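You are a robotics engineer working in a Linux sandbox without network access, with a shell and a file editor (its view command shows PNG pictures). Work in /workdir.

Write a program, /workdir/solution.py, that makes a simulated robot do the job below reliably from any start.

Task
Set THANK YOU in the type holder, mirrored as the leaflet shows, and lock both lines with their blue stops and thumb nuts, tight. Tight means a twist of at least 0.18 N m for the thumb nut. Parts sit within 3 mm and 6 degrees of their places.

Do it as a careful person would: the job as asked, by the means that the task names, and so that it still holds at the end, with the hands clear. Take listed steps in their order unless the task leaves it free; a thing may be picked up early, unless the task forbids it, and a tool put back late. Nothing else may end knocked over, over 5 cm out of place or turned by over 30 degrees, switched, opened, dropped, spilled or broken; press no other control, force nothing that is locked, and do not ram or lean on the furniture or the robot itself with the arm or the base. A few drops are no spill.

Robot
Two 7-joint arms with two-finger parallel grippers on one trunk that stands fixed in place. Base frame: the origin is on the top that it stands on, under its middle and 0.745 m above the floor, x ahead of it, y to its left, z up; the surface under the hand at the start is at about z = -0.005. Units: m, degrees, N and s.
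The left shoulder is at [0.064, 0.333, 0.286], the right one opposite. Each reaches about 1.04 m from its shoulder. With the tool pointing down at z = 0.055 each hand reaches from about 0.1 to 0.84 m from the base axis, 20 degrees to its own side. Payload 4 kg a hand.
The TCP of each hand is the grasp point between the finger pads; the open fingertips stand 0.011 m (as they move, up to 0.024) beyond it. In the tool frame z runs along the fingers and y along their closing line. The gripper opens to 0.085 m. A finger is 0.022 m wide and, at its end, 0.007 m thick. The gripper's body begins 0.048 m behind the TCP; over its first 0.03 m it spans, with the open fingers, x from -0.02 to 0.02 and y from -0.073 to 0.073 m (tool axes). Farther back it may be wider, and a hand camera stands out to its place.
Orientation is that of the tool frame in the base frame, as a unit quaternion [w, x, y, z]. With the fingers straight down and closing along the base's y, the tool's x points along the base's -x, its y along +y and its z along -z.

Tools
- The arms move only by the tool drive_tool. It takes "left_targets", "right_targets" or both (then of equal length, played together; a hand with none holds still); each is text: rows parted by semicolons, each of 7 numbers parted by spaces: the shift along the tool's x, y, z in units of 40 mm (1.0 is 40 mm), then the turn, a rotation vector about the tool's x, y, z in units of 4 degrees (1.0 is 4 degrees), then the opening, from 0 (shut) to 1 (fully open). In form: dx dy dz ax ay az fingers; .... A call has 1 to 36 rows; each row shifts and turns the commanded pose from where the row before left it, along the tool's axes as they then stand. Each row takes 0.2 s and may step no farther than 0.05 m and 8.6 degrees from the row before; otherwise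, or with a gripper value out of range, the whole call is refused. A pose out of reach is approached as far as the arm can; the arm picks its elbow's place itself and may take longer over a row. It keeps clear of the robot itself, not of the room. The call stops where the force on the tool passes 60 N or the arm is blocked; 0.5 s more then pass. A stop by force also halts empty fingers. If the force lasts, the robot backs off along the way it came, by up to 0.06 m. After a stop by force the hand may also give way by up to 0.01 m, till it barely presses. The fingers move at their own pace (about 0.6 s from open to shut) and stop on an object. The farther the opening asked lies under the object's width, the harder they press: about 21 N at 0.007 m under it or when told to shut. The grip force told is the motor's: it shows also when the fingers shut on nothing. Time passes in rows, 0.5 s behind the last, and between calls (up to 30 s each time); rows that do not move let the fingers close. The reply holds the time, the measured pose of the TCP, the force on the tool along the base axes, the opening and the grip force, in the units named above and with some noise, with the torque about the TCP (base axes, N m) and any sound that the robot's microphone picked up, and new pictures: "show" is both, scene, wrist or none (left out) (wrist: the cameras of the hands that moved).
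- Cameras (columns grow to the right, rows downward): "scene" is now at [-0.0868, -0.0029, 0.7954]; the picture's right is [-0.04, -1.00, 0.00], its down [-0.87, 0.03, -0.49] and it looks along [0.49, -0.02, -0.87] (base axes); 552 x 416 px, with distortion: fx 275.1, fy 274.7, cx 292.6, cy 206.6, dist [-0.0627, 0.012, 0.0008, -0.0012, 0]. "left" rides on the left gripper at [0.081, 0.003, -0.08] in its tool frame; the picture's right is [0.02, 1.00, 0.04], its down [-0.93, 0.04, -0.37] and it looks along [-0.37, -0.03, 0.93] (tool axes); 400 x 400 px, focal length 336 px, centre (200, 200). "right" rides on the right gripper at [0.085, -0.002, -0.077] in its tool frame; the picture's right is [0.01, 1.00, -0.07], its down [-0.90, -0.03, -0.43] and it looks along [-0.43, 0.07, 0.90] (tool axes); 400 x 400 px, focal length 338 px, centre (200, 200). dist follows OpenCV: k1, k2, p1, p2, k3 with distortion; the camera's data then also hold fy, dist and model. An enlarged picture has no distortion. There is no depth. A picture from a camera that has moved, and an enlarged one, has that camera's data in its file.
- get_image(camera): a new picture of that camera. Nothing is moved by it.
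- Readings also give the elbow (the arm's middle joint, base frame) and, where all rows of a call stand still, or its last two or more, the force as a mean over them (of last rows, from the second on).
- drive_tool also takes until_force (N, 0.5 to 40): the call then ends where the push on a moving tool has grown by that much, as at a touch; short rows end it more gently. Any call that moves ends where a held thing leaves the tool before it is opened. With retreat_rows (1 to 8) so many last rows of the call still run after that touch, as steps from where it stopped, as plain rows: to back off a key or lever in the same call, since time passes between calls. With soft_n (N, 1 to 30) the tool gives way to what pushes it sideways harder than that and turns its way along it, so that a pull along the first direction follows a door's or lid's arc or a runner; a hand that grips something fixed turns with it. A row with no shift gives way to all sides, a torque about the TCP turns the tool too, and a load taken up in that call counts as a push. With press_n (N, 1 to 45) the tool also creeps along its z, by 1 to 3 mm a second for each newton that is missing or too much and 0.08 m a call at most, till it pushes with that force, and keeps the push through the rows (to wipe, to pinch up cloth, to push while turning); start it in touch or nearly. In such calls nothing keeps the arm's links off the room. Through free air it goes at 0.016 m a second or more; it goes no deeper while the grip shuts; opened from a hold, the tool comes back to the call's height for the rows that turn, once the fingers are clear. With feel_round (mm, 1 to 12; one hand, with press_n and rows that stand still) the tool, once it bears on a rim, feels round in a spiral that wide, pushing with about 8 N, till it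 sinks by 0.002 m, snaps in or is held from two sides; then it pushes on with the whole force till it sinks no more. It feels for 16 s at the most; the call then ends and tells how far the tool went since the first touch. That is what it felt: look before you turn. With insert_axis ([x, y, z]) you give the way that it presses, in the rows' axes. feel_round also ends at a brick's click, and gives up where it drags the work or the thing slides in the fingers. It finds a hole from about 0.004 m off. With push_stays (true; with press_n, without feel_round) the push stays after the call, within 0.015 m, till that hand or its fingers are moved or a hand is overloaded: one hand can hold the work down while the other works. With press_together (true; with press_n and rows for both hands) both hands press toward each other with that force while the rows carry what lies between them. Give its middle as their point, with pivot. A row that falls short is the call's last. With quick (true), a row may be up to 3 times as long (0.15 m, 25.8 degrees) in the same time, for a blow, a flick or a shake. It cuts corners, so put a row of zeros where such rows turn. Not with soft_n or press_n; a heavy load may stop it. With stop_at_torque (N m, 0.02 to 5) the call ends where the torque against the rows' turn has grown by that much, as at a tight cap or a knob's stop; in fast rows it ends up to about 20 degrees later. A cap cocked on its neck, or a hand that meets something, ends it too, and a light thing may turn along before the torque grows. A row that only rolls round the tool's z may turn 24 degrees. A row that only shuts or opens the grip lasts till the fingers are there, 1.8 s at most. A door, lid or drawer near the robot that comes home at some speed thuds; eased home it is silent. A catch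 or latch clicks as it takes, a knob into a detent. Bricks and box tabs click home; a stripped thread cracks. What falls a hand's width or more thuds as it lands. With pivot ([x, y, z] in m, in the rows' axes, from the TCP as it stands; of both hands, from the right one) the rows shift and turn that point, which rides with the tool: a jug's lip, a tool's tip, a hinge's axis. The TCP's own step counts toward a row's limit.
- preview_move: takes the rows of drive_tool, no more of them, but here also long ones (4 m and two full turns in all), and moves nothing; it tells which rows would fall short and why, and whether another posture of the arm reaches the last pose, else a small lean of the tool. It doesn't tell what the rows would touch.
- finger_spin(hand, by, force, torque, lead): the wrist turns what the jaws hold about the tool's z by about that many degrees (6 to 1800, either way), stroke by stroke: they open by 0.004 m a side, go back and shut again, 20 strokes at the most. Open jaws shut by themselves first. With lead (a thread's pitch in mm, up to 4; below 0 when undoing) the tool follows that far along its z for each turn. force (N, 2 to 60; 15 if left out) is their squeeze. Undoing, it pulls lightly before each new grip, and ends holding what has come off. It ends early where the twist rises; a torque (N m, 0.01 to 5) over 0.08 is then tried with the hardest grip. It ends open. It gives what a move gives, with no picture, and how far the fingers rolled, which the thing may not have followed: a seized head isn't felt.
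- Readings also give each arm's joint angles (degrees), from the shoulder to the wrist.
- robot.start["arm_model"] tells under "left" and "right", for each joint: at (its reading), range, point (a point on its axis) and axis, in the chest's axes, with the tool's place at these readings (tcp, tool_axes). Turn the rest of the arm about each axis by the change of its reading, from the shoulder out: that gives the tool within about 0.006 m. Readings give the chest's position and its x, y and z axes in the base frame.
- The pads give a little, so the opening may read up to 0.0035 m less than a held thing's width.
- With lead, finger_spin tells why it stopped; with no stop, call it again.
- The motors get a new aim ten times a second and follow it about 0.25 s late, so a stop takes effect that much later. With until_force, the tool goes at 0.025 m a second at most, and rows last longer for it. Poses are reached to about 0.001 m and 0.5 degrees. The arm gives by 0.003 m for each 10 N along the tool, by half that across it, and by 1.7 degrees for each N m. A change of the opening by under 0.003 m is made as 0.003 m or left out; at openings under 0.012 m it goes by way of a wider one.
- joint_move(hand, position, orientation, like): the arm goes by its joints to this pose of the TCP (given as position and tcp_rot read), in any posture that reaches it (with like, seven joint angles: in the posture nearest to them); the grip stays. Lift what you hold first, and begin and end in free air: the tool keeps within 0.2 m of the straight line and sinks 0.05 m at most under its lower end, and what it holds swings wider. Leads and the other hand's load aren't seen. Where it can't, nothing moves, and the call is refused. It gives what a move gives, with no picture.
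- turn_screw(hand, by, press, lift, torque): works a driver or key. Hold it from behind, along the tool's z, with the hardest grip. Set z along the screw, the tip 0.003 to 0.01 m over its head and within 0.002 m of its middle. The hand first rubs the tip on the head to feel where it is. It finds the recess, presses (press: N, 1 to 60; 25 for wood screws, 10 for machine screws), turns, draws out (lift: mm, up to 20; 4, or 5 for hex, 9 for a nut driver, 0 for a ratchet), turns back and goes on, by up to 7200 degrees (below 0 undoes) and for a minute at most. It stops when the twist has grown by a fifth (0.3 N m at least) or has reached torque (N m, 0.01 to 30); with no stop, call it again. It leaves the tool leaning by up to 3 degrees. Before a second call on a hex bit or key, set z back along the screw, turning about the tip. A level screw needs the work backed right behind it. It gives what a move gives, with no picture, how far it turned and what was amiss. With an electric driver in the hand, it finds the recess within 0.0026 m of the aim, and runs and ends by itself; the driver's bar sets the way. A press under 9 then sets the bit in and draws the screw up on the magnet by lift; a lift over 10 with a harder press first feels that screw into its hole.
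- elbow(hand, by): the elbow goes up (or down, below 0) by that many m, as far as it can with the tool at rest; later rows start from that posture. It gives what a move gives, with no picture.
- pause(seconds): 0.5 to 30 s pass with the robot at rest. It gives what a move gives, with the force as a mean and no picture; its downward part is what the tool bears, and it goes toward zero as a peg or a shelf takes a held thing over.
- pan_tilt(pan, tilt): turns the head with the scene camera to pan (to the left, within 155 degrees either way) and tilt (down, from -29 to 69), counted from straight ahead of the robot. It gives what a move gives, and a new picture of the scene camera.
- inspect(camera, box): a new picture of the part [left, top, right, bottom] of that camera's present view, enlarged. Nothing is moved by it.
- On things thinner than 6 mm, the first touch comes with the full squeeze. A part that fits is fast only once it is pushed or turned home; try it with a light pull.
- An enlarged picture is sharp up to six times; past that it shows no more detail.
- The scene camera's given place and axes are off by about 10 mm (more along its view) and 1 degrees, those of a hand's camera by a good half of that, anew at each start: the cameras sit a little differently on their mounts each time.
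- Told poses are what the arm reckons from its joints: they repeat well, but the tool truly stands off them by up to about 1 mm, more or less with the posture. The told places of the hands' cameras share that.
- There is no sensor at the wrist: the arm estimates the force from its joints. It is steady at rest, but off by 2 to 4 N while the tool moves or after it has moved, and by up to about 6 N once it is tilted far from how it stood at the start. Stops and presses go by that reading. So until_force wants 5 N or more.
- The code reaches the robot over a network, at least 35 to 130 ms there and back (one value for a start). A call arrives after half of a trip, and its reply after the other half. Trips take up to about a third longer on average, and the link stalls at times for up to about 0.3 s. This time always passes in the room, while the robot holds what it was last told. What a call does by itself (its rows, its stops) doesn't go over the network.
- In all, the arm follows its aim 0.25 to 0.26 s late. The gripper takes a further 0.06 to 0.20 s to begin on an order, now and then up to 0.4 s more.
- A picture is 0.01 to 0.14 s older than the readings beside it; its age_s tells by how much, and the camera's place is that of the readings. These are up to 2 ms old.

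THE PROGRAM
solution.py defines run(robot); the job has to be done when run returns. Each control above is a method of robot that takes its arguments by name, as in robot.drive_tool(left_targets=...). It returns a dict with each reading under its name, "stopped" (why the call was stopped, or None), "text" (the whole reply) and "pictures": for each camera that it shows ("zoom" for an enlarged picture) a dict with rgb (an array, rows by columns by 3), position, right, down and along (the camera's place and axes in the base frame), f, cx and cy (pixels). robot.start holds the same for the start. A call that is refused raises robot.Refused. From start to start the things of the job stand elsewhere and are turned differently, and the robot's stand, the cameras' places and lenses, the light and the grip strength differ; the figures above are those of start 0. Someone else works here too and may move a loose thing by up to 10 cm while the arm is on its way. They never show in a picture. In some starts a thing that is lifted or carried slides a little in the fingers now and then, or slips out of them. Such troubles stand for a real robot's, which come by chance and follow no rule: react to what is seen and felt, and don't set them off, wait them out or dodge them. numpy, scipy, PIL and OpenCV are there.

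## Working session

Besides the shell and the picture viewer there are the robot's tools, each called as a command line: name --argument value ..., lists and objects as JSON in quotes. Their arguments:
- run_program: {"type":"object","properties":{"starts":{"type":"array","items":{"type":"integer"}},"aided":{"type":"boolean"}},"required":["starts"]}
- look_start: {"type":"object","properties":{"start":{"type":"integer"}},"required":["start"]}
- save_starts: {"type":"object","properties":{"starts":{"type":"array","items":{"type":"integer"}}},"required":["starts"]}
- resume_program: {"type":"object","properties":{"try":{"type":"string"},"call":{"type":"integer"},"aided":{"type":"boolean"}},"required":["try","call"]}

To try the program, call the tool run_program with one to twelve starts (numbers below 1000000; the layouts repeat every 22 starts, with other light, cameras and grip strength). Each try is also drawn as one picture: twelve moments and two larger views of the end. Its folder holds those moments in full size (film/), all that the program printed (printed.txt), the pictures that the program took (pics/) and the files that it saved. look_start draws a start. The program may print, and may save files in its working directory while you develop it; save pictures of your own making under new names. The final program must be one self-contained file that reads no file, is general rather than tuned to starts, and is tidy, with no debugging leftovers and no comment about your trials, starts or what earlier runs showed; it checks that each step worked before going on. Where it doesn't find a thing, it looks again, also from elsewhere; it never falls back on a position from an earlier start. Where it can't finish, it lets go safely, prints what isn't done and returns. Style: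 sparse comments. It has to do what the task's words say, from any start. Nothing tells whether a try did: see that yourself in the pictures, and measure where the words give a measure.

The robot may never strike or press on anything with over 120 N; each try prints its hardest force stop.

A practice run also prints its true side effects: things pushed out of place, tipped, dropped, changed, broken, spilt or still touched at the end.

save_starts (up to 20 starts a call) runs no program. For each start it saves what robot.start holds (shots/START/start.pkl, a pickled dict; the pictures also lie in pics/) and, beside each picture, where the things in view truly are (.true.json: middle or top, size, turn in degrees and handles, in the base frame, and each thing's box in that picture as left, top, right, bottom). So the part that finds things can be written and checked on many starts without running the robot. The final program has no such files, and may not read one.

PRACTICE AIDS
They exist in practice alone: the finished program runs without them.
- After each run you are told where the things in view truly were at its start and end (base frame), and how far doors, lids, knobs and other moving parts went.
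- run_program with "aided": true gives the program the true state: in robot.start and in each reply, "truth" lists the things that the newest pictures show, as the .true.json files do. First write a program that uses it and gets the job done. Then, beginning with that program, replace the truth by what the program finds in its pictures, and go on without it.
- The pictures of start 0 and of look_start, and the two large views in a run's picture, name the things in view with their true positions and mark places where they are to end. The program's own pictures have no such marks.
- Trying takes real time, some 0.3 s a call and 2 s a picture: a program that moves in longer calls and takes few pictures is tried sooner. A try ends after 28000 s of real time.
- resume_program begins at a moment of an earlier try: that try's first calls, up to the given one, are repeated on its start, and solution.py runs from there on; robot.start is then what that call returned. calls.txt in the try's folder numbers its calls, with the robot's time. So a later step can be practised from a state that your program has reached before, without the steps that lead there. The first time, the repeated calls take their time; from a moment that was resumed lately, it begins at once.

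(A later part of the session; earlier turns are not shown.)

```bash
cd /workdir && wc -l dev/src/* && cat dev/build.sh && cat dev/trace.py && cat dev/ed.py && cat dev/sum.sh
```

```text
  110 dev/src/a_geo.py
  133 dev/src/b_kin.py
   78 dev/src/c_view.py
  147 dev/src/d_edges.py
  119 dev/src/e_holder.py
  148 dev/src/f_parts.py
  119 dev/src/f_room.py
  153 dev/src/g_arm.py
  287 dev/src/h_plan.py
  345 dev/src/i_look.py
  345 dev/src/j_job.py
 1984 total
#!/bin/sh
cd /workdir
cat dev/src/[a-j]_*.py > solution.py
[ "$1" = clean ] || cat dev/trace.py "$@" >> solution.py
python3 -m py_compile solution.py


# ---- development tracing
import time as _time, pickle as _pickle, functools as _ft, traceback as _tb
np.set_printoptions(suppress=True, precision=4, linewidth=200)
_log = open("log.txt", "w", buffering=1)
_state = dict(depth=0, calls=0, t=0.0, n=0, truth={})


def LOG(*a):
    print(f"[{_state['calls']:4d} {_state['t']:6.0f}s]" + "  " * _state["depth"], *a, file=_log)


def _fmt(v):
    if isinstance(v, Sighting):
        name = getattr(v.shape, "name", "model")
        return (f"<{name} {np.round(v.place * 1e3, 1)} yaw{bearing(v.pose[:3, 0]):.1f} tilt{np.degrees(np.arccos(np.clip(v.pose[2, 2], -1, 1))):.0f}"
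                f" s{v.share:.2f} m{v.merit:.0f}{'' if v.legible else ' illegible'}>")
    if isinstance(v, Plan):
        g = "" if v.grip is None else f" grip{np.round(v.grip[:3, 3] * 1e3, 1)} lean{lean_of(v.grip):.0f}"
        return f"<plan {v.arm.side} c{v.cost:.0f}{g} -> {v.slot or 'table ' + (str(np.round(v.goal[:3, 3], 3)) if v.goal is not None else '')}>"
    if isinstance(v, Arm):
        return v.side
    if isinstance(v, Shape):
        return v.name
    if isinstance(v, View):
        return f"view{getattr(v, 'tag', '')}"
    if isinstance(v, np.ndarray) and v.shape == (4, 4):
        return f"pose{np.round(v[:3, 3] * 1e3, 1)}h{bearing(v[:3, 0]):.1f}l{min(lean_of(v), 180 - lean_of(v)):.1f}"
    if isinstance(v, np.ndarray):
        return str(np.round(v, 4)) if v.size < 8 else f"arr{v.shape}"
    if isinstance(v, (list, tuple)):
        return "[" + ", ".join(_fmt(x) for x in v[:4]) + (f"..{len(v)}" if len(v) > 4 else "") + "]"
    if isinstance(v, (float, np.floating)):
        return f"{v:.4g}"
    if callable(v) or type(v).__name__ == "dict_values":
        return "."
    return str(v)[:150]


def _trace(owner, name, extra=None):
    f = owner[name] if isinstance(owner, dict) else getattr(owner, name)
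    skip = 0 if isinstance(owner, dict) else 1

    @_ft.wraps(f)
    def g(*a, **k):
        head = f"{name}({', '.join(_fmt(x) for x in list(a[skip:]) + list(k.values()) if not isinstance(x, (Plan, Sighting)))})"
        _state.setdefault("pending", []).append([head, _state["depth"], False])
        for p in _state["pending"][:-1]:
            if not p[2]:
                d, _state["depth"] = _state["depth"], p[1]
                LOG(p[0])
                _state["depth"], p[2] = d, True
        _state["depth"] += 1
        t0 = _time.process_time()
        try:
            r = f(*a, **k)
        except BaseException as e:
            _state["depth"] -= 1
            p = _state["pending"].pop()
            LOG(("< " + name if p[2] else head), "!!", type(e).__name__, str(e)[:200])
            raise
        _state["depth"] -= 1
        p = _state["pending"].pop()
        dt = _time.process_time() - t0
        x = extra(r, *a) if extra else ""
        if not p[2] or r is not None or x:
            LOG(("< " + name if p[2] else head), "=", _fmt(r), x, f"({dt:.1f}s)" if dt > 1 else "")
        return r
    if isinstance(owner, dict):
        owner[name] = g
    else:
        setattr(owner, name, g)


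def _keep(name):
    f = getattr(Arm, name)

    def g(self, *a, **k):
        v = f(self, *a, **k)
        v.tag = _state["calls"]
        d = {key: x for key, x in v.__dict__.items() if key not in ("_tones", "rgb")}
        d["png"] = cv2.imencode(".png", v.rgb)[1]
        d.update(tool=self.pose, opening=self.opening, side=self.side, fix=self.fix)
        _pickle.dump(d, open(f"v{v.tag:04d}.pkl", "wb"))
        return v
    setattr(Arm, name, g)


_keep("photo"), _keep("close_up")
_fit = Model.fit
for _n in "get_ready use look find_holder find_leaflet survey overlook read_letter find search_holder".split():
    _trace(Scout, _n)
_trace(Scout, "travel", lambda r, s, *a: f"j{np.round(s.arm.joints).astype(int)}")
_trace(Scout, "note_leaflet")
_trace(Scout, "calibrate", lambda r, s: f"fix{np.round(s.arm.fix[:3, 3] * 1e3, 1)} {np.round(Rotation.from_matrix(s.arm.fix[:3, :3]).as_rotvec(degrees=True), 2)} holder {_fmt(s.arm.holder)}")
for _n in "audit advance choose_plan make_room approach set_in put_down recover tighten stand_clear".split():
    _trace(Job, _n)
_arm = lambda r, s, *a: f"at {_fmt(s.arm.pose)} F{np.round(s.arm.force, 1)} open{s.arm.opening * 1e3:.1f}"
for _n in "reach_in pick lower".split():
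    _trace(Job, _n, _arm)
_trace(Job, "check_hold", lambda r, s, *a: f"grip {_fmt(s.plan.grip)}")
_stroke = Job.stroke


def _stroke_logged(self, *a, **k):
    _state["tw"] = []
    r = _stroke(self, *a, **k)
    (f0, t0), (f1, t1) = _state["tw"][-2:]
    LOG("stroke", [_fmt(x) for x in a[2:]], "=", _fmt(r), f"z{self.arm.pose[2, 3] * 1e3:.1f} dF{np.round((f0 - f1) @ self.arm.pose[:3, :3], 1)} dT{np.round(t0 - t1, 2)} c{np.round(a[0][:3, 3] * 1e3, 1)}")
    return r


_twist = Job.load


def _twist_logged(self, *a):
    r = _twist(self, *a)
    _state.setdefault("tw", []).append((self.arm.force, self.arm.torque))
    return r


Job.load = _twist_logged
Job.stroke = _stroke_logged
_trace(Scout, "identify")
_trace(Job, "close_line", _arm)
_settle, _cs = settle, Scout.check_slot


def _check_slot(self, slot, view, *a):
    got = []
    slot.shape.fit = lambda views, pose, *b: got.append((pose, _fit(slot.shape, views, pose, *b))) or got[-1][1]
    try:
        r = _cs(self, slot, view, *a)
    finally:
        del slot.shape.fit
    place, found = got[0][0], max(got, key=lambda g: g[1].merit)[1]
    LOG("SLOT", slot, f"view{view.tag}", r, np.round((view.at_height(found.place, place[2, 3]) - place[:3, 3]) @ place[:3, :3] * 1e3, 2)[:2], f"dz{(found.place[2] - place[2, 3]) * 1e3:.1f} a{angle_between(found.pose, place):.1f} s{found.share:.2f}")
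    return r


Scout.check_slot = _check_slot


class _Spy:
    def __init__(self, robot):
        self._r, self.start, self.Refused = robot, robot.start, robot.Refused

    def __getattr__(self, name):
        f = getattr(self._r, name)

        def g(**k):
            _state["calls"] += 1
            try:
                r = f(**k)
            except self.Refused as e:
                LOG("REFUSED", name, str(e)[:300])
                raise
            _state["t"] = r.get("time_s", _state["t"])
            if r.get("stopped"):
                LOG("STOPPED", name, r["stopped"])
            for line in r["text"].splitlines():
                if any(w in line.lower() for w in ("sound", "heard", "thud", "click", "short", "microphone")):
                    LOG("TEXT", line[:200])
            return r
        return g


_run = run
_Job_init = Job.__init__


def _init(self, robot):
    _state["job"] = self
    _Job_init(self, robot)


Job.__init__ = _init


def run(robot):
    try:
        _run(_Spy(robot))
    except Exception:
        LOG(_tb.format_exc())
        print(_tb.format_exc()[-600:])
    LOG("cpu", _time.process_time())
import glob
def sub(old,new,count=1):
    hits=[f for f in sorted(glob.glob('/workdir/dev/src/*.py')) if old in open(f).read()]
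    assert len(hits)==1,(hits,old[:80])
    s=open(hits[0]).read();assert s.count(old)==count,(s.count(old),old[:80])
    open(hits[0],'w').write(s.replace(old,new))
def between(start,end,new):
    """replace from start up to (not including) end"""
    hits=[f for f in sorted(glob.glob('/workdir/dev/src/*.py')) if start in open(f).read()]
    assert len(hits)==1,(hits,start[:80])
    s=open(hits[0]).read();assert s.count(start)==1,start
    i=s.index(start);j=s.index(end,i+len(start)) if end else len(s)
    open(hits[0],'w').write(s[:i]+new+s[j:])
#!/bin/bash
# anomalies of the last run of each start
for s in "$@"; do d=$(ls -d /workdir/runs/*_start$s | tail -1); echo "== $s $(grep -o 'calibrate = [0-9.]*' $d/log.txt | head -1) $(tail -1 $d/log.txt | cut -c1-24)"
grep -E '!!|= False|SLOT.*False|REFUSED|TEXT|-> table|choose_plan.*None|Error|< search_holder|< read_letter' $d/log.txt | grep -vE '< advance|put_down =|< survey|< set_in !!|< pick !!.*met some|< approach !!.*(clear way|stopped|short)|< audit' | sed -E 's/  */ /g; s/ spacing block//g; s/ of line//g; s/\(the readings.*//; s/; the commanded.*//; s/(lower|travel|reach_in)\([^=!]*/\1 /; s/ at pose.*//; s/stopped in row [0-9]* \(.* hand\): //; s/Setback //; s/grip\[[^]]*\] //; s/ [0-9]*s\]/]/; s/\([0-9.]*s\)//' | cut -c1-${W:-110} | tail -n +${S:-1} | head -${N:-12}; done
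```

```bash
cd /workdir && cat dev/src/j_job.py
```

```text
# ---------------------------------------------------------------- the job

TIGHT = 0.18
THREAD_LENGTH, THREAD_PITCH = 4.2 * MM, 0.85 * MM


class Job(Scout):
    """Takes each part to its place and tightens the nuts."""

    def __init__(self, robot):
        super().__init__(robot)
        self.held = self.plan = None
        self.last_seen = None

    def work(self):
        self.get_bearings()
        slots = self.world.slots
        self.complete([slot for slot in slots if slot.shape.name not in ("stop", "nut")])
        self.complete([slot for slot in slots if slot.shape.name != "nut"])
        self.complete(slots)

    def complete(self, slots):
        """Fills the slots in order, then looks them all over and mends what is amiss."""
        for _ in range(3):
            for slot in slots:
                self.last_seen = None
                self.persist(lambda: slot.part or self.advance(slot), f"{slot} could not be set")
                if slot.shape.name == "nut":
                    self.persist(lambda: slot.tight or self.tighten(slot), f"{slot} could not be tightened", 4)
            if self.audit():
                return
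        raise Unfinished("parts do not stay in their places")

    def persist(self, step, complaint, tries=14):
        for _ in range(tries):
            try:
                if step():
                    return
            except (Setback, self.robot.Refused):
                self.recover()
        raise Unfinished(complaint)

    def audit(self):
        """Looks at every part that has been set; those that are not in place count as loose again."""
        world, fine = self.world, True
        doubtful = [slot for slot in world.slots if slot.part]
        self.arm.gap = 0.03
        for slant, end in itertools.product((0, 0.3, -0.3), (-45 * MM, -115 * MM)):
            near = [slot for slot in doubtful if abs(slot.pose[0, 3] - end) < 0.045]
            target = apply(world.holder, [end, 0, 0.01])
            if near and self.look(target, [0.24, 0.28], world.holder[:3, :3] @ [slant, 0.1, -1]):
                view = self.close_up(target, 0.06)
                doubtful = [slot for slot in doubtful if slot not in near or not self.check_slot(slot, view)]
        for slot in doubtful:
            slot.part, slot.turned, slot.tight, fine = None, 0, False, False
        return fine

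    def advance(self, slot):
        """Makes one move toward filling a slot, and tells if it is filled."""
        world = self.world
        later = [other for other in world.slots[world.slots.index(slot):] if other.part and other.line == slot.line]
        if later:
            if later[-1].tight:
                raise Unfinished(f"{slot} is out of place in a locked line")
            part, later[-1].part = later[-1].part, None
            return self.move(part, lambda part: world.plan_relay(part, self.arm))
        part = self.find(slot.shape, self.last_seen)
        return self.move(part, lambda part: self.choose_plan(part, slot))

    def choose_plan(self, part, slot):
        """Straight into the slot if that is easy enough, else by way of a free spot."""
        straight, ideal = self.world.plan_setting(part, slot, self.arm)
        if not ideal:
            raise Unfinished(f"no hand can get to the place of {slot}")
        if straight and straight.cost < ideal.cost + 30 + 100 * part.relays:
            return straight
        return self.world.plan_relay(part, ideal.arm) or straight

    def move(self, part, planner):
        self.last_seen = part.place
        plan = planner(part)
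        if not plan:
            return self.make_room(part)
        for _ in range(4):
            self.use(plan.arm)
            part = self.approach(part, plan)
            gaps = [plan.width, plan.width + PICK_PLAY]
            around = self.world.obstacles(self.arm, part)
            if min(around.clearance(part.pose @ plan.grip, finger_balls(gap)) for gap in gaps) > 0:
                break
            plan = planner(part)
            if not plan:
                return False
            if plan.arm is self.arm and angle_between(part.pose @ plan.grip, self.arm.aim) < 15:
                break
        else:
            return False
        self.pick(part, plan)
        return self.set_in() if plan.slot else self.put_down()

    def make_room(self, part):
        """Gets to know more of the table, or takes away the neighbour that blocks a part."""
        world = self.world
        near = [other for other in world.loose_parts() if 0 < length(other.place - part.place) < 0.07]
        for other in sorted(near, key=lambda other: length(other.place - part.place)):
            if world.plan_relay(other, self.arm):
                return self.move(other, lambda other: world.plan_relay(other, self.arm))
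        self.forget(part)
        between = np.mean([arm.base for arm in self.arms], 0) + 0.3 * X
        self.survey(lambda: False, 1.0 * (length(world.map.cells - between) < 0.2), 0.42)
        return False

    def approach(self, part, plan):
        """Brings the open hand over a part and measures from two sides where it is now."""
        arm, world, views = self.arm, self.world, []
        arm.gap = plan.width + PICK_PLAY
        grip, around = part.pose @ plan.grip, world.obstacles(arm)
        first = next((tool for tool in grip @ OVERLOOKS if np.isfinite(strain(arm.base, tool))
                      and around.arm_clearance(arm.base, tool, arm.gap) > 0.012
                      and around.clearance(tool, finger_balls(arm.gap)) > 0.01), None)
        try:
            for tool in [first] * (first is not None) + [grip @ BACK_OFF]:
                arm.drive([tool]) if views else self.travel(tool)
                views.insert(0, self.close_up(part.place).behind(world.part_boxes(part)))
        except Setback:
            world.failures.append((arm, grip))
            raise
        found = self.identify(views, part.place, part)
        if not found or found.shape is not part.shape or angle_between(found.pose, part.pose) > 20:
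            self.forget(part)
            self.note(found)
            raise Setback(f"the {part.shape.name} is not as it was")
        part.pose = found.pose
        return part

    def reach_in(self, tool):
        """Lowers the open fingers round a part."""
        self.arm.drive([tool @ frame(-0.03 * Z)], step=0.015, swing=5)
        self.arm.drive([tool], step=0.004, touching=True, until_force=9)
        if length((self.arm.pose - tool)[:3, 3]) > 2.5 * MM:
            self.world.failures.append((self.arm, tool))
            raise Setback("the fingers met something")

    def pick(self, part, plan):
        arm = self.arm
        self.reach_in(part.pose @ plan.grip)
        arm.set_gap(0)
        if abs(arm.opening - plan.width) > 3.5 * MM:
            self.world.failures.append((arm, arm.pose))
            raise Setback(f"the {part.shape.name} is not between the fingers")
        self.forget(part)
        self.held, self.plan = part, plan
        plan.grip = plan.grip @ frame(apply(inverse(part.pose @ plan.grip), arm.pose[:3, 3]) * [1, 0, 1])
        self.lift()

    def lift(self):
        self.arm.drive([shifted(self.arm.aim, 0.04 * Z)], step=0.012)

    def carry(self, pose):
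        """Takes the held part through free air to a pose."""
        hull = apply(inverse(self.plan.grip), self.held.shape.hull[::2])
        self.travel(pose @ self.plan.grip, np.column_stack([hull, np.zeros(len(hull))]))

    def check_hold(self):
        """Measures how the held part sits in the fingers, and gives the close-up."""
        arm, plan, shape = self.arm, self.plan, self.held.shape
        if arm.opening < plan.width - 4 * MM:
            raise Setback(f"the {shape.name} slipped out")
        expected, axes = arm.pose @ inverse(plan.grip), arm.pose[:3, :3]
        view = self.close_up(expected[:3, 3] - 0.012 * Z)
        found = shape.fit([view], expected, [0.15, 1, 0.15, 0.1, 0.3, 0.1], axes=axes)
        edges = EdgeMap(view, found.place, 0.012)
        turned = [edges.slide(shape, frame(expected[:3, 3], tilt @ expected[:3, :3]), unit(view.eye - found.place))
                  for tilt in turn(axes[:, 1], np.arange(-32, 33, 4))]
        slid = max((shape.fit([view], guess.pose, [3, 1, 3, 0.1, 5, 0.1], axes=axes)
                    for guess in [found, *sorted(turned, key=merit_of)[-4:]]), key=merit_of)
        if slid.merit > 1.08 * found.merit:
            found = slid
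        if found.share < 0.55:
            raise Setback(f"the {shape.name} sits askew in the fingers")
        plan.grip = inverse(found.pose) @ arm.pose
        return view.behind(moved(found.pose, shape.boxes) + self.world.part_boxes())

    def set_in(self):
        """Takes the held part into its slot, and tells if it is seen there afterwards."""
        arm, world, plan, slot = self.arm, self.world, self.plan, self.plan.slot
        on_stud = slot.shape.name in ("stop", "nut")
        raised = THREAD_LENGTH * (slot.shape.name == "nut")
        gap = frame(-2.5 * MM * X * (not on_stud))
        height = 0.029 - 2 * raised
        self.carry(shifted(arm.holder @ gap @ plan.goal, 0.05 * Z))
        self.last_seen = apply(arm.holder, slot.pose[:3, 3])
        for trial in np.array([(0, 0, 0), (-1.3, 0, 0), (1.3, 0, 0), (0, 1, 0), (0, -1, 0)]) * MM:
            arm.drive([shifted(arm.holder @ gap @ plan.goal, height * Z) @ plan.grip], step=0.012, swing=4)
            holder = self.holder_in(self.check_hold())
            if not world.fits(arm, plan):
                raise Setback(f"the {slot.shape.name} has slid too far in the fingers")
            tool = holder @ shifted(gap, trial) @ plan.goal @ plan.grip
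            arm.drive([shifted(tool, (height - 3 * MM) * Z)], step=0.008, swing=4)
            if self.lower(tool, raised, on_stud):
                break
            self.lift_to(tool[2, 3] + height)
        else:
            raise Setback(f"{slot} does not go in")
        if not on_stud:
            self.close_line(holder @ plan.goal @ plan.grip, holder[:3, 0])
        part, part.pose = self.held, world.holder @ slot.pose
        self.release(RELEASE_PLAY)
        slot.part = part
        if not self.check_slot(slot, self.close_up(part.place), raised):
            slot.part = None
        return slot.part

    def lower(self, tool, raised, firmly):
        """Lowers the held part till it bears on something, and tells if it is all the way down."""
        depth = -1.5 * MM if firmly else 1.2 * MM
        self.arm.drive([shifted(tool, depth * Z)], step=0.0015, touching=True, until_force=6)
        return self.arm.pose[2, 3] - tool[2, 3] < raised + 3 * MM

    def close_line(self, home, along):
        """Slides the held part, just clear of the channel's floor, against its line and sets it down."""
        arm = self.arm
        arm.drive([arm.aim])
        pressed = shifted(home, 1.2 * MM * Z + 1.0 * MM * along)
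        arm.drive([pressed, pressed, shifted(home, 0.3 * MM * (along - Z))], step=0.001, touching=True)

    def lift_to(self, z):
        self.arm.drive([shifted(self.arm.aim, max(z - self.arm.aim[2, 3], 0) * Z)], step=0.012)

    def put_down(self):
        """Puts the held part on the table, to be taken up anew."""
        arm, plan, part = self.arm, self.plan, self.held
        self.carry(shifted(plan.goal, 0.04 * Z))
        self.last_seen = plan.goal[:3, 3]
        with suppress(Setback):
            self.check_hold()
        arm.drive([shifted(plan.goal, 0.014 * Z) @ plan.grip], step=0.01, swing=4)
        self.lower(plan.goal @ plan.grip, 0, True)
        part.pose, part.circled = plan.goal, False
        part.relays += 1
        self.release(PICK_PLAY)
        return False

    def release(self, play):
        self.world.parts.append(self.held)
        self.held = None
        self.arm.set_gap(self.arm.opening + play)
        self.arm.drive([self.arm.aim @ BACK_OFF], step=0.012)

    def recover(self):
        """Gets the working hand empty and clear of things after a step went wrong."""
        arm, world = self.arm, self.world
        for _ in range(3):
            with suppress(Setback, self.robot.Refused):
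                if self.held:
                    arm.set_gap(0)
                if self.held and arm.opening < 6 * MM:
                    self.held, self.last_seen = None, arm.pose[:3, 3] * [1, 1, 0]
                if not self.held:
                    if arm.pose[2, 3] < world.table + 0.075:
                        arm.set_gap(max(arm.gap, arm.opening + RELEASE_PLAY * (arm.gap == 0)))
                    return self.lift_to(world.table + 0.1)
                self.lift_to(world.table + 0.1)
                plan = world.plan_rest(arm, arm, self.held, self.plan.grip[None], np.zeros(1), self.plan.width)
                self.plan = plan or Plan(0, arm, self.plan.grip, self.plan.width, self.held.pose)
                return self.put_down()

    def load(self, axis, readings):
        """The level force that the hand feels, and its twist about an upright axis through a point."""
        arm, values = self.arm, []
        for k in range(readings):
            if k:
                arm.read(self.robot.pause(seconds=0.5))
            values.append([*arm.force[:2], arm.torque[2] + np.cross(arm.pose[:3, 3] - axis, arm.force)[2]])
        return np.mean(values, 0)

    def stroke(self, nut, plan, start, end, readings=1):
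        """Grips a nut and turns it. The load that is let go with it is the load that it bore."""
        def arc(first, last, sink):
            shares = np.linspace(0, 1, int(abs(last - first) / 8) + 2)
            return frame(-sink * np.outer(shares, Z), turn(Z, first + shares * (last - first)))[1:]

        arm = self.arm
        now = bearing((inverse(nut) @ arm.aim @ inverse(plan.grip))[:, 0])
        arm.drive(nut @ arc(now, start, 0) @ plan.grip, swing=8.4)
        arm.set_gap(plan.width - SQUEEZE)
        if abs(arm.opening - plan.width) > 3.5 * MM:
            raise Setback("the nut is not between the fingers")
        way = nut @ arc(start, end, THREAD_PITCH * (start - end) / 360) @ plan.grip
        arm.drive([*way, way[-1], way[-1]], swing=8.4, touching=True)
        loaded = self.load(nut[:3, 3], readings)
        arm.set_gap(plan.width + SPIN_PLAY)
        return loaded - self.load(nut[:3, 3], readings)

    def tighten(self, slot):
        """Runs a nut down in short strokes, till it bears the twist that counts as tight."""
        plan = self.world.plan_strokes(slot, self.arm)
        if not plan:
            raise Unfinished(f"no hand can turn {slot}")
        self.use(plan.arm)
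        arm, (start, end) = self.arm, plan.goal
        arm.gap = plan.width + SPIN_PLAY
        self.travel(arm.holder @ slot.pose @ plan.grip @ frame(-0.03 * Z))
        nut = self.holder_in(self.close_up(slot.part.place).behind(self.world.part_boxes())) @ slot.pose
        self.reach_in(nut @ plan.grip)
        thread, twists = 360 * THREAD_LENGTH / THREAD_PITCH, [0, 0]
        for _ in range(int(1.6 * thread / (start - end))):
            *push, twist = self.stroke(nut, plan, start, end)
            nut = shifted(nut, [*np.clip(push, -6, 6) * 0.05 * MM, 0])
            slot.turned += start - end
            twists.append(twist)
            if np.mean(twists[-3:]) > 0.5 * TIGHT and slot.turned > 0.7 * thread:
                trials = [self.stroke(nut, plan, angle / 2, -angle / 2, 4)[2] for angle in (9, 12, 15)]
                slot.tight = max(trials) > TIGHT + 0.02
                if slot.tight:
                    break
        arm.drive([arm.aim @ BACK_OFF], step=0.012)
        return slot.tight

    def stand_clear(self):
        if self.arm:
            self.recover()
            with suppress(Setback, self.robot.Refused):
                polar = to_polar(self.arm.base, self.arm.aim)
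                polar[1:5] = 0.4, TALLEST + 0.1, 0, 0
                self.travel(from_polar(self.arm.base, polar))

    def undone(self):
        slots = self.world.slots
        return ([f"{slot} is not set" for slot in slots if not slot.part]
                + [f"{slot} is not tight" for slot in slots if slot.shape.name == "nut" and not slot.tight]
                or ["nothing is set"])


def run(robot):
    job = Job(robot)
    try:
        job.work()
        print("THANK YOU is set and both lines are locked.")
    except (Unfinished, Setback, robot.Refused) as reason:
        print(f"Stopped because {reason}. Not done: {'; '.join(job.undone())}.")
    finally:
        job.stand_clear()
```

```bash
cd /workdir && cat dev/src/i_look.py
```

```text
# ---------------------------------------------------------------- looking round

class Unfinished(Exception):
    """The job cannot go on."""


class Scout:
    """Moves the arms through free air and finds out where things are."""

    def __init__(self, robot):
        self.robot = robot
        self.arms = [Arm(robot, "left"), Arm(robot, "right")]
        self.world = World(self.arms)
        self.arm = None

    def get_ready(self):
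        """Lifts both hands over everything on the table."""
        for arm in self.arms:
            polar = to_polar(arm.base, arm.aim)
            polar[2] = max(polar[2], TALLEST + 0.08)
            arm.drive([from_polar(arm.base, polar)])
            polar[1:3] = 0.4, TALLEST + 0.15
            arm.drive([from_polar(arm.base, polar)], gap=0.03)
            polar[3:] = 0
            arm.take_posture(from_polar(arm.base, polar + [20 * arm.sign, 0, 0, 0, 0, 0]))

    def use(self, arm):
        """Makes an arm the working one, with the other out of its way."""
        if arm is not self.arm:
            self.arm = self.arms[arm is self.arms[0]]
            self.travel(from_polar(self.arm.base, [110 * self.arm.sign, 0.4, TALLEST + 0.15, 0, 0, 0]))
            self.arm = arm
        if arm.holder is None and self.world.slots:
            self.calibrate()

    def travel(self, goal, load=None):
        arm = self.arm
        route = plan_route(arm.base, arm.aim, goal, self.world.obstacles(arm), max(arm.gap, arm.opening), load)
        if route is None:
            raise Setback("there is no clear way")
        for first in range(0, len(route), 30):
            arm.drive(route[first:first + 30])
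            arm.raise_elbow()

    def stands(self, target, distances):
        """Safe tool poses that look at a point, their cameras' poses and the costs of going there."""
        arm, obstacles = self.arm, self.world.obstacles(self.arm)
        tools = np.concatenate([viewpoints(arm, target, distance) for distance in distances])
        cameras = tools @ arm.mount()
        cost = strain(arm.base, tools) + 100 * abs(length(cameras[:, :3, 3] - target) - distances[0])
        cost += 0.08 * abs(to_polar(arm.base, tools) - to_polar(arm.base, arm.aim))[:, 5] + 0.1 * lean_of(tools)
        safe = (np.isfinite(cost) & (obstacles.arm_clearance(arm.base, tools, arm.gap) > 0.03)
                & (obstacles.clearance(tools, finger_balls(arm.gap)[::5]) > 0.025))
        return tools[safe], cameras[safe], cost[safe]

    def look(self, target, distances, direction=-Z, heading=None, size=0.02):
        """Points the hand's camera at a target, as nearly along a direction as it can."""
        tools, cameras, cost = self.stands(target, distances)
        cost += np.degrees(np.arccos(np.clip(unit(target - cameras[:, :3, 3]) @ unit(direction), -1, 1)))
        if heading is not None and len(tools):
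            cost += 0.6 * abs(to_polar(self.arm.base, tools)[:, 5] - heading)
        clear = (k for k in np.argsort(cost) if not screened(
            target + size * CUBE[1::3], cameras[k, :3, 3], self.world.screens(self.arm, tools[k])).any())
        for k in itertools.islice(clear, 4):
            with suppress(Setback):
                self.travel(tools[k])
                return True
        return False

    def photo(self):
        return self.arm.photo().behind(self.world.screens(self.arm, self.arm.pose))

    def close_up(self, point, radius=0.045):
        arm, world = self.arm, self.world
        walls = moved(shifted(arm.holder, -1.5 * MM * Z), world.holder_model.boxes)
        return arm.close_up(point, radius).behind(world.screens(arm, arm.pose) + walls)

    def scene_views(self):
        yield View(self.robot.get_image(camera="scene")["pictures"]["scene"])
        for pan in (0, -60, 60, -120, 120):
            yield View(self.robot.pan_tilt(pan=pan, tilt=60)["pictures"]["scene"])

    def find_holder(self, first_view):
        model = holder_model(USUAL_SCALE)
        for scene in itertools.chain([first_view], self.scene_views()):
            for likeness, pose in spot_holder(scene, [0.25, 0, 0.012], 0.7, 0.004):
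                middle = apply(pose, HOLDER_MIDDLE)
                if likeness < 0.45:
                    continue
                self.use(min(self.arms, key=lambda arm: abs(length(middle - arm.base) - 0.42)))
                if self.look(middle, [0.48, 0.52], size=0.04):
                    view = self.photo()
                    found = track_holder(view, model, spot_holder(view, middle, 0.06, 0.002)[0][1])
                    if found.share > 0.7:
                        middle = view.at_height(apply(found.pose, HOLDER_MIDDLE), middle[2])
                        self.world.holder = frame(middle, turn(Z, bearing(found.pose[:, 0]))) @ frame(-HOLDER_MIDDLE)
                        return
        raise Unfinished("the type holder was not found")

    def find_leaflet(self):
        """Looks beside the holder for the leaflet, which stands tall, and gives the pictures."""
        for side in turn(Z, [0, 180, 90, -90]):
            axes, views = self.world.holder[:3, :3] @ side, []
            for along in (-0.08, 0.02, 0.12):
                target = apply(self.world.holder, HOLDER_MIDDLE) + axes @ [along, 0.25, 0.12]
                if self.look(target, [0.5, 0.45, 0.4], axes @ [0, 0.6, -1], size=0.06):
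                    views.append(self.photo())
            if self.note_leaflet(views, 0, 0.02):
                return views
        return []

    def note_leaflet(self, views, table, margin):
        for view in views:
            view.correct(self.arm.fix)
        found = find_leaflet(views, table)
        if found:
            self.world.leaflet = [(pose, half + margin) for pose, half in leaflet_boxes(*found)]
        return found

    def calibrate(self):
        """Learns how the working arm's camera truly sits, from views of the holder and the fingers."""
        arm, world, shots = self.arm, self.world, []
        arm.gap = 0.035
        for heading, distance, aside, slant in ((-85, 0.24, (0.03, 0), (0, 0)), (-45, 0.32, (-0.05, 0), (0.35, 0)),
                                                (0, 0.24, (0, -0.03), (-0.5, 0)), (0, 0.24, (0, 0), (0.3, 0)),
                                                (45, 0.32, (0.06, 0), (0, 0.4)), (85, 0.24, (-0.02, 0), (0, 0))):
            target = apply(world.holder, HOLDER_MIDDLE + [*aside, 0])
            if self.look(target, [distance, distance + 0.05], world.holder[:3, :3] @ [*slant, -1], heading):
                shots.append((self.photo().behind(world.part_boxes()), arm.pose, arm.opening))
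        holder, scale, finger = world.holder, world.scale, None
        for with_fingers in (False, False, True, True):
            if with_fingers:
                offset = np.median([finger_offset(*shot) for shot in shots], 0)
                if length(offset) < 3 * MM:
                    finger = apply(inverse(arm.told_mount), PAD), apply(inverse(arm.mount()), PAD + offset)
            sightings = [(view, track_holder(view, holder_model(scale), holder)) for view, _, _ in shots]
            sightings = [pair for pair in sightings if pair[1].share > 0.68]
            if len(sightings) < 2:
                raise Setback("the holder does not show clearly")
            arm.fix, holder, scale = fit_camera(sightings, holder, scale, bool(world.slots), finger)
            for view, _, _ in shots:
                view.correct(arm.fix)
        arm.holder = holder
        return scale

    def get_bearings(self):
        world = self.world
        first_view = next(self.scene_views())
        self.get_ready()
        self.find_holder(first_view)
        leaflet_views = self.find_leaflet()
        world.table = 0.05
        world.scale = retry(self.calibrate, 2)
        world.holder, world.holder_model = self.arm.holder, holder_model(world.scale)
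        world.table = world.holder[2, 3] - BODY_HEIGHT * world.scale * MM
        self.note_leaflet(leaflet_views, world.table, 0.003)
        world.shapes = make_shapes(world.scale)
        world.slots = make_slots(world.shapes, world.scale)
        world.map = TableMap(apply(world.holder, HOLDER_MIDDLE) * [1, 1, 0] + world.table * Z)
        self.survey(world.all_found, self.likely_cells(), 0.42)

    def likely_cells(self, beyond=0.0):
        """Weights for the search: high on the stretch of table along the holder."""
        world = self.world
        x, y, _ = np.moveaxis(apply(inverse(world.holder), world.map.cells) - HOLDER_MIDDLE, -1, 0)
        weights = np.where((abs(x) < 0.46) & (abs(y + 0.03) < 0.24), 1.2 - world.map.range, beyond)
        fixed = Obstacles(-1, world.leaflet, world.rods(self.arm))
        return weights * (world.map.range < 0.64) * (fixed.distance(world.map.cells + 0.01 * Z) > 0.02)

    def survey(self, satisfied, weights, distance):
        """Looks over the weighted cells of the table for parts, till it is satisfied."""
        cells, weights = self.world.map.cells[::2, ::2] + 0.012 * Z, weights[::2, ::2].copy()
        skipped, doubtful = np.zeros(weights.shape, bool), []
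        self.arm.gap = 0.02
        for _ in range(16):
            demand = ndimage.gaussian_filter(weights, 5, mode="constant") * (weights > 0) * ~skipped
            if satisfied() or demand.max() < 0.004:
                break
            target = cells[np.unravel_index(np.argmax(demand), demand.shape)]
            skipped |= length(cells - target) < 0.05
            if self.overlook(target, distance, cells[weights > 0], weights[weights > 0]):
                view = self.photo()
                self.world.map.update(view)
                self.world.board = self.world.map.board()
                weights[view.sees(cells[..., None, :] + 0.018 * CUBE[1::6], 8).all(-1)] = 0
                for point in small_things(view, target):
                    if not satisfied() and sum(length(point - other) < 0.015 for other in doubtful) < 2:
                        doubtful += [point] * self.examine(view, point)
        return satisfied()

    def overlook(self, target, distance, cells, weights):
        """Goes where the camera has the target and as many other cells as possible in view."""
        tools, cameras, cost = self.stands(target, [distance, 0.8 * distance])
        local = apply(inverse(cameras), cells)
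        u, v = local[..., 0] / local[..., 2], local[..., 1] / local[..., 2]
        steep = unit(cameras[:, None, :3, 3] - cells)[..., 2] > 0.7
        worth = weights * (0.2 + np.exp(-(length(cells - target) / 0.15) ** 2))
        covered = (abs(u) < 0.52) & (v > -0.52) & (v < 0.15) & steep
        gains = {k: (covered[k] & ~screened(cells, cameras[k, :3, 3], self.world.screens(self.arm, tools[k])))
                 @ worth / (60 + cost[k]) for k in np.argsort(-(covered @ worth) / (60 + cost))[:120]}
        for k in sorted(gains, key=gains.get, reverse=True)[:3]:
            if gains[k] > 0:
                with suppress(Setback):
                    self.travel(tools[k])
                    return True
        return False

    def examine(self, view, point):
        """Looks closely at something new, notes it if it is a part, and tells if it stays doubtful."""
        world = self.world
        known = any(length(view.at_height(part.place, point[2]) - point) < part.shape.half.max() + 6 * MM
                    for part in world.parts)
        on_base = any(max(abs(point - arm.base)[:2]) < 0.055 for arm in self.arms)
        if known or world.over_holder(point, -0.012) or on_base or length(point - world.holder[:3, 3]) > 0.7:
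            return False
        if not view.sees(point + 0.01 * CUBE[1::6]).all():
            return False
        return not self.note(self.identify([self.close_up(point)], point))

    def identify(self, views, point, expected=None, names=None):
        """The part near a point. The holder's edges can mimic a block, but it is darker."""
        world, view = self.world, views[0]
        rim = apply(world.holder, [(x * MM, y * MM * world.scale, 0) for x in range(-150, 1, 5) for y in (-43, -9, 9, 43)])
        shades = view.rectified(rim[None])[0][0].mean(-1)[view.sees(rim + MM * Z)]

        def plausible(part):
            if part.shape.name in BLOCK_WIDTHS and world.over_holder(part.place, 0.005) and len(shades) > 5:
                if np.percentile(part.shape.colours(view, part.pose).mean(-1), 20) < 1.2 * np.median(shades) + 4:
                    return False
            return part.shape.has_colour(view, part.pose)

        part = recognise(views, point, [world.shapes[name] for name in names or world.shapes], plausible, expected)
        if part:
            part.pose = world.grounded(part, view, 3 * MM if len(views) > 1 else 12 * MM)
            if Obstacles(-1, moved(world.holder, world.holder_model.boxes[:-2])).distance(part.place) < MM:
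                return None
        return part

    def note(self, part):
        """Adds a part to those known, in place of what was thought to be there."""
        world = self.world
        if not part or any(slot.part and length(slot.part.place - part.place) < 8 * MM for slot in world.slots):
            return None
        for other in world.loose_parts():
            if length((other.place - part.place)[:2]) < 0.012:
                world.parts.remove(other)
        world.parts.append(part)
        return part

    def forget(self, part):
        if part in self.world.parts:
            self.world.parts.remove(part)

    def read_letter(self, part):
        """Looks from its sides at a letter whose face was not seen, and gives what is known then."""
        eyes = []
        sides = [sign * axis for axis in part.pose[:3, 2::-1].T if abs(axis[2]) < 0.5 for sign in (1, -1)]
        for side in sides:
            if self.look(part.place, [0.22, 0.26, 0.32], -Z - side, size=0.01):
                view = self.close_up(part.place).behind(self.world.part_boxes(part))
                found = self.identify([view], part.place, names=LETTERS)
                if found and found.legible:
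                    self.forget(part)
                    return self.note(found)
                eyes.append(unit(view.eye - part.place))
        if abs(part.pose[2, 2]) < 0.5 and any(eye @ part.pose[:3, 2] > 0.3 for eye in eyes):
            turned = part.pose @ frame(axes=turn(X if abs(part.pose[2, 0]) < 0.5 else Y, [90, 180, 270]))
            part.pose = min(turned, key=lambda pose: max(eye @ pose[:3, 2] for eye in eyes))
        part.circled = True
        return part

    def find(self, shape, last_seen):
        """A loose part of that shape, or else a letter that could be it."""
        world = self.world

        def candidates():
            loose = world.loose_parts()
            return ([part for part in loose if part.shape is shape and part.legible]
                    or [part for part in loose if not part.legible and shape.name in LETTERS])

        searches = self.searches(candidates, last_seen)
        while True:
            if not candidates() and next(searches, None) is None:
                raise Unfinished(f"no {shape.name} was found")
            near = world.holder[:3, 3] if last_seen is None else last_seen
            part = min(candidates(), default=None, key=lambda part: (
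                part.circled, round(abs(part.shape.half[0] - shape.half[0]) / MM), length(part.place - near)))
            if part and (part.legible or part.circled):
                return part
            if part:
                self.read_letter(part)

    def search_holder(self, found, near):
        world = self.world
        points = apply(world.holder, np.outer([-20, -60, -100, -140], X * MM) + 8 * MM * Z)
        for point in sorted(points, key=lambda point: length(point - near)):
            if not found() and self.look(point, [0.22, 0.26]):
                view = self.close_up(point, 0.06).behind(world.part_boxes())
                for spot in point + CUBE[1::3] * [0.013, 0.026, 0] @ world.holder[:3, :3].T:
                    if not found():
                        self.note(self.identify([view], spot))
        return found()

    def searches(self, found, last_seen):
        """Ever wider searches for a missing part."""
        world = self.world
        if last_seen is not None:
            if world.over_holder(last_seen, 0.02):
                yield self.search_holder(found, last_seen)
            yield self.survey(found, self.likely_cells(1) * (length(world.map.cells - last_seen) < 0.16), 0.36)
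        yield self.survey(found, self.likely_cells(0.2), 0.42)
        yield self.search_holder(found, world.holder[:3, 3])
        for arm in sorted(self.arms, key=lambda arm: arm is not self.arm):
            self.use(arm)
            for part in world.loose_parts():
                if not found() and self.look(part.place, [0.22, 0.28]):
                    self.note(self.identify([self.close_up(part.place)], part.place))
            yield self.survey(found, self.likely_cells(0.2), 0.32)

    def holder_in(self, view):
        """The holder's pose as a close-up from the working arm shows it."""
        holder = self.arm.holder
        fits = [self.world.holder_model.fit([view], holder @ frame(shift * MM), [1.5, 1.5, 0.1, 0, 0, 0.1], (4, 3, 2))
                for shift in CUBE[1::3] * 1.2]
        best = max(fits, key=merit_of)
        return best.pose if best.share > 0.45 else holder

    def check_slot(self, slot, view, raised=0.0):
        """Whether a close-up shows the slot's part sitting in its place."""
        others = self.world.part_boxes(slot.part)
        place = shifted(self.holder_in(view.behind(self.world.part_boxes())) @ slot.pose, raised * Z)
        starts = [shifted(place, shift * MM * place[:3, 0]) for shift in (0, -1.2, 1.2)]
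        found = max((slot.shape.fit([view.behind(others)], start, [2, 2, 0.1, 0.2, 0.2, 4]) for start in starts),
                    key=merit_of)
        askew = angle_between(found.pose, place) * (slot.shape.name != "nut")
        return found.share > 0.55 and length(found.place - place[:3, 3]) < 1.9 * MM and askew < 4.5


def retry(step, times):
    for _ in range(times - 1):
        with suppress(Setback):
            return step()
    return step()
```

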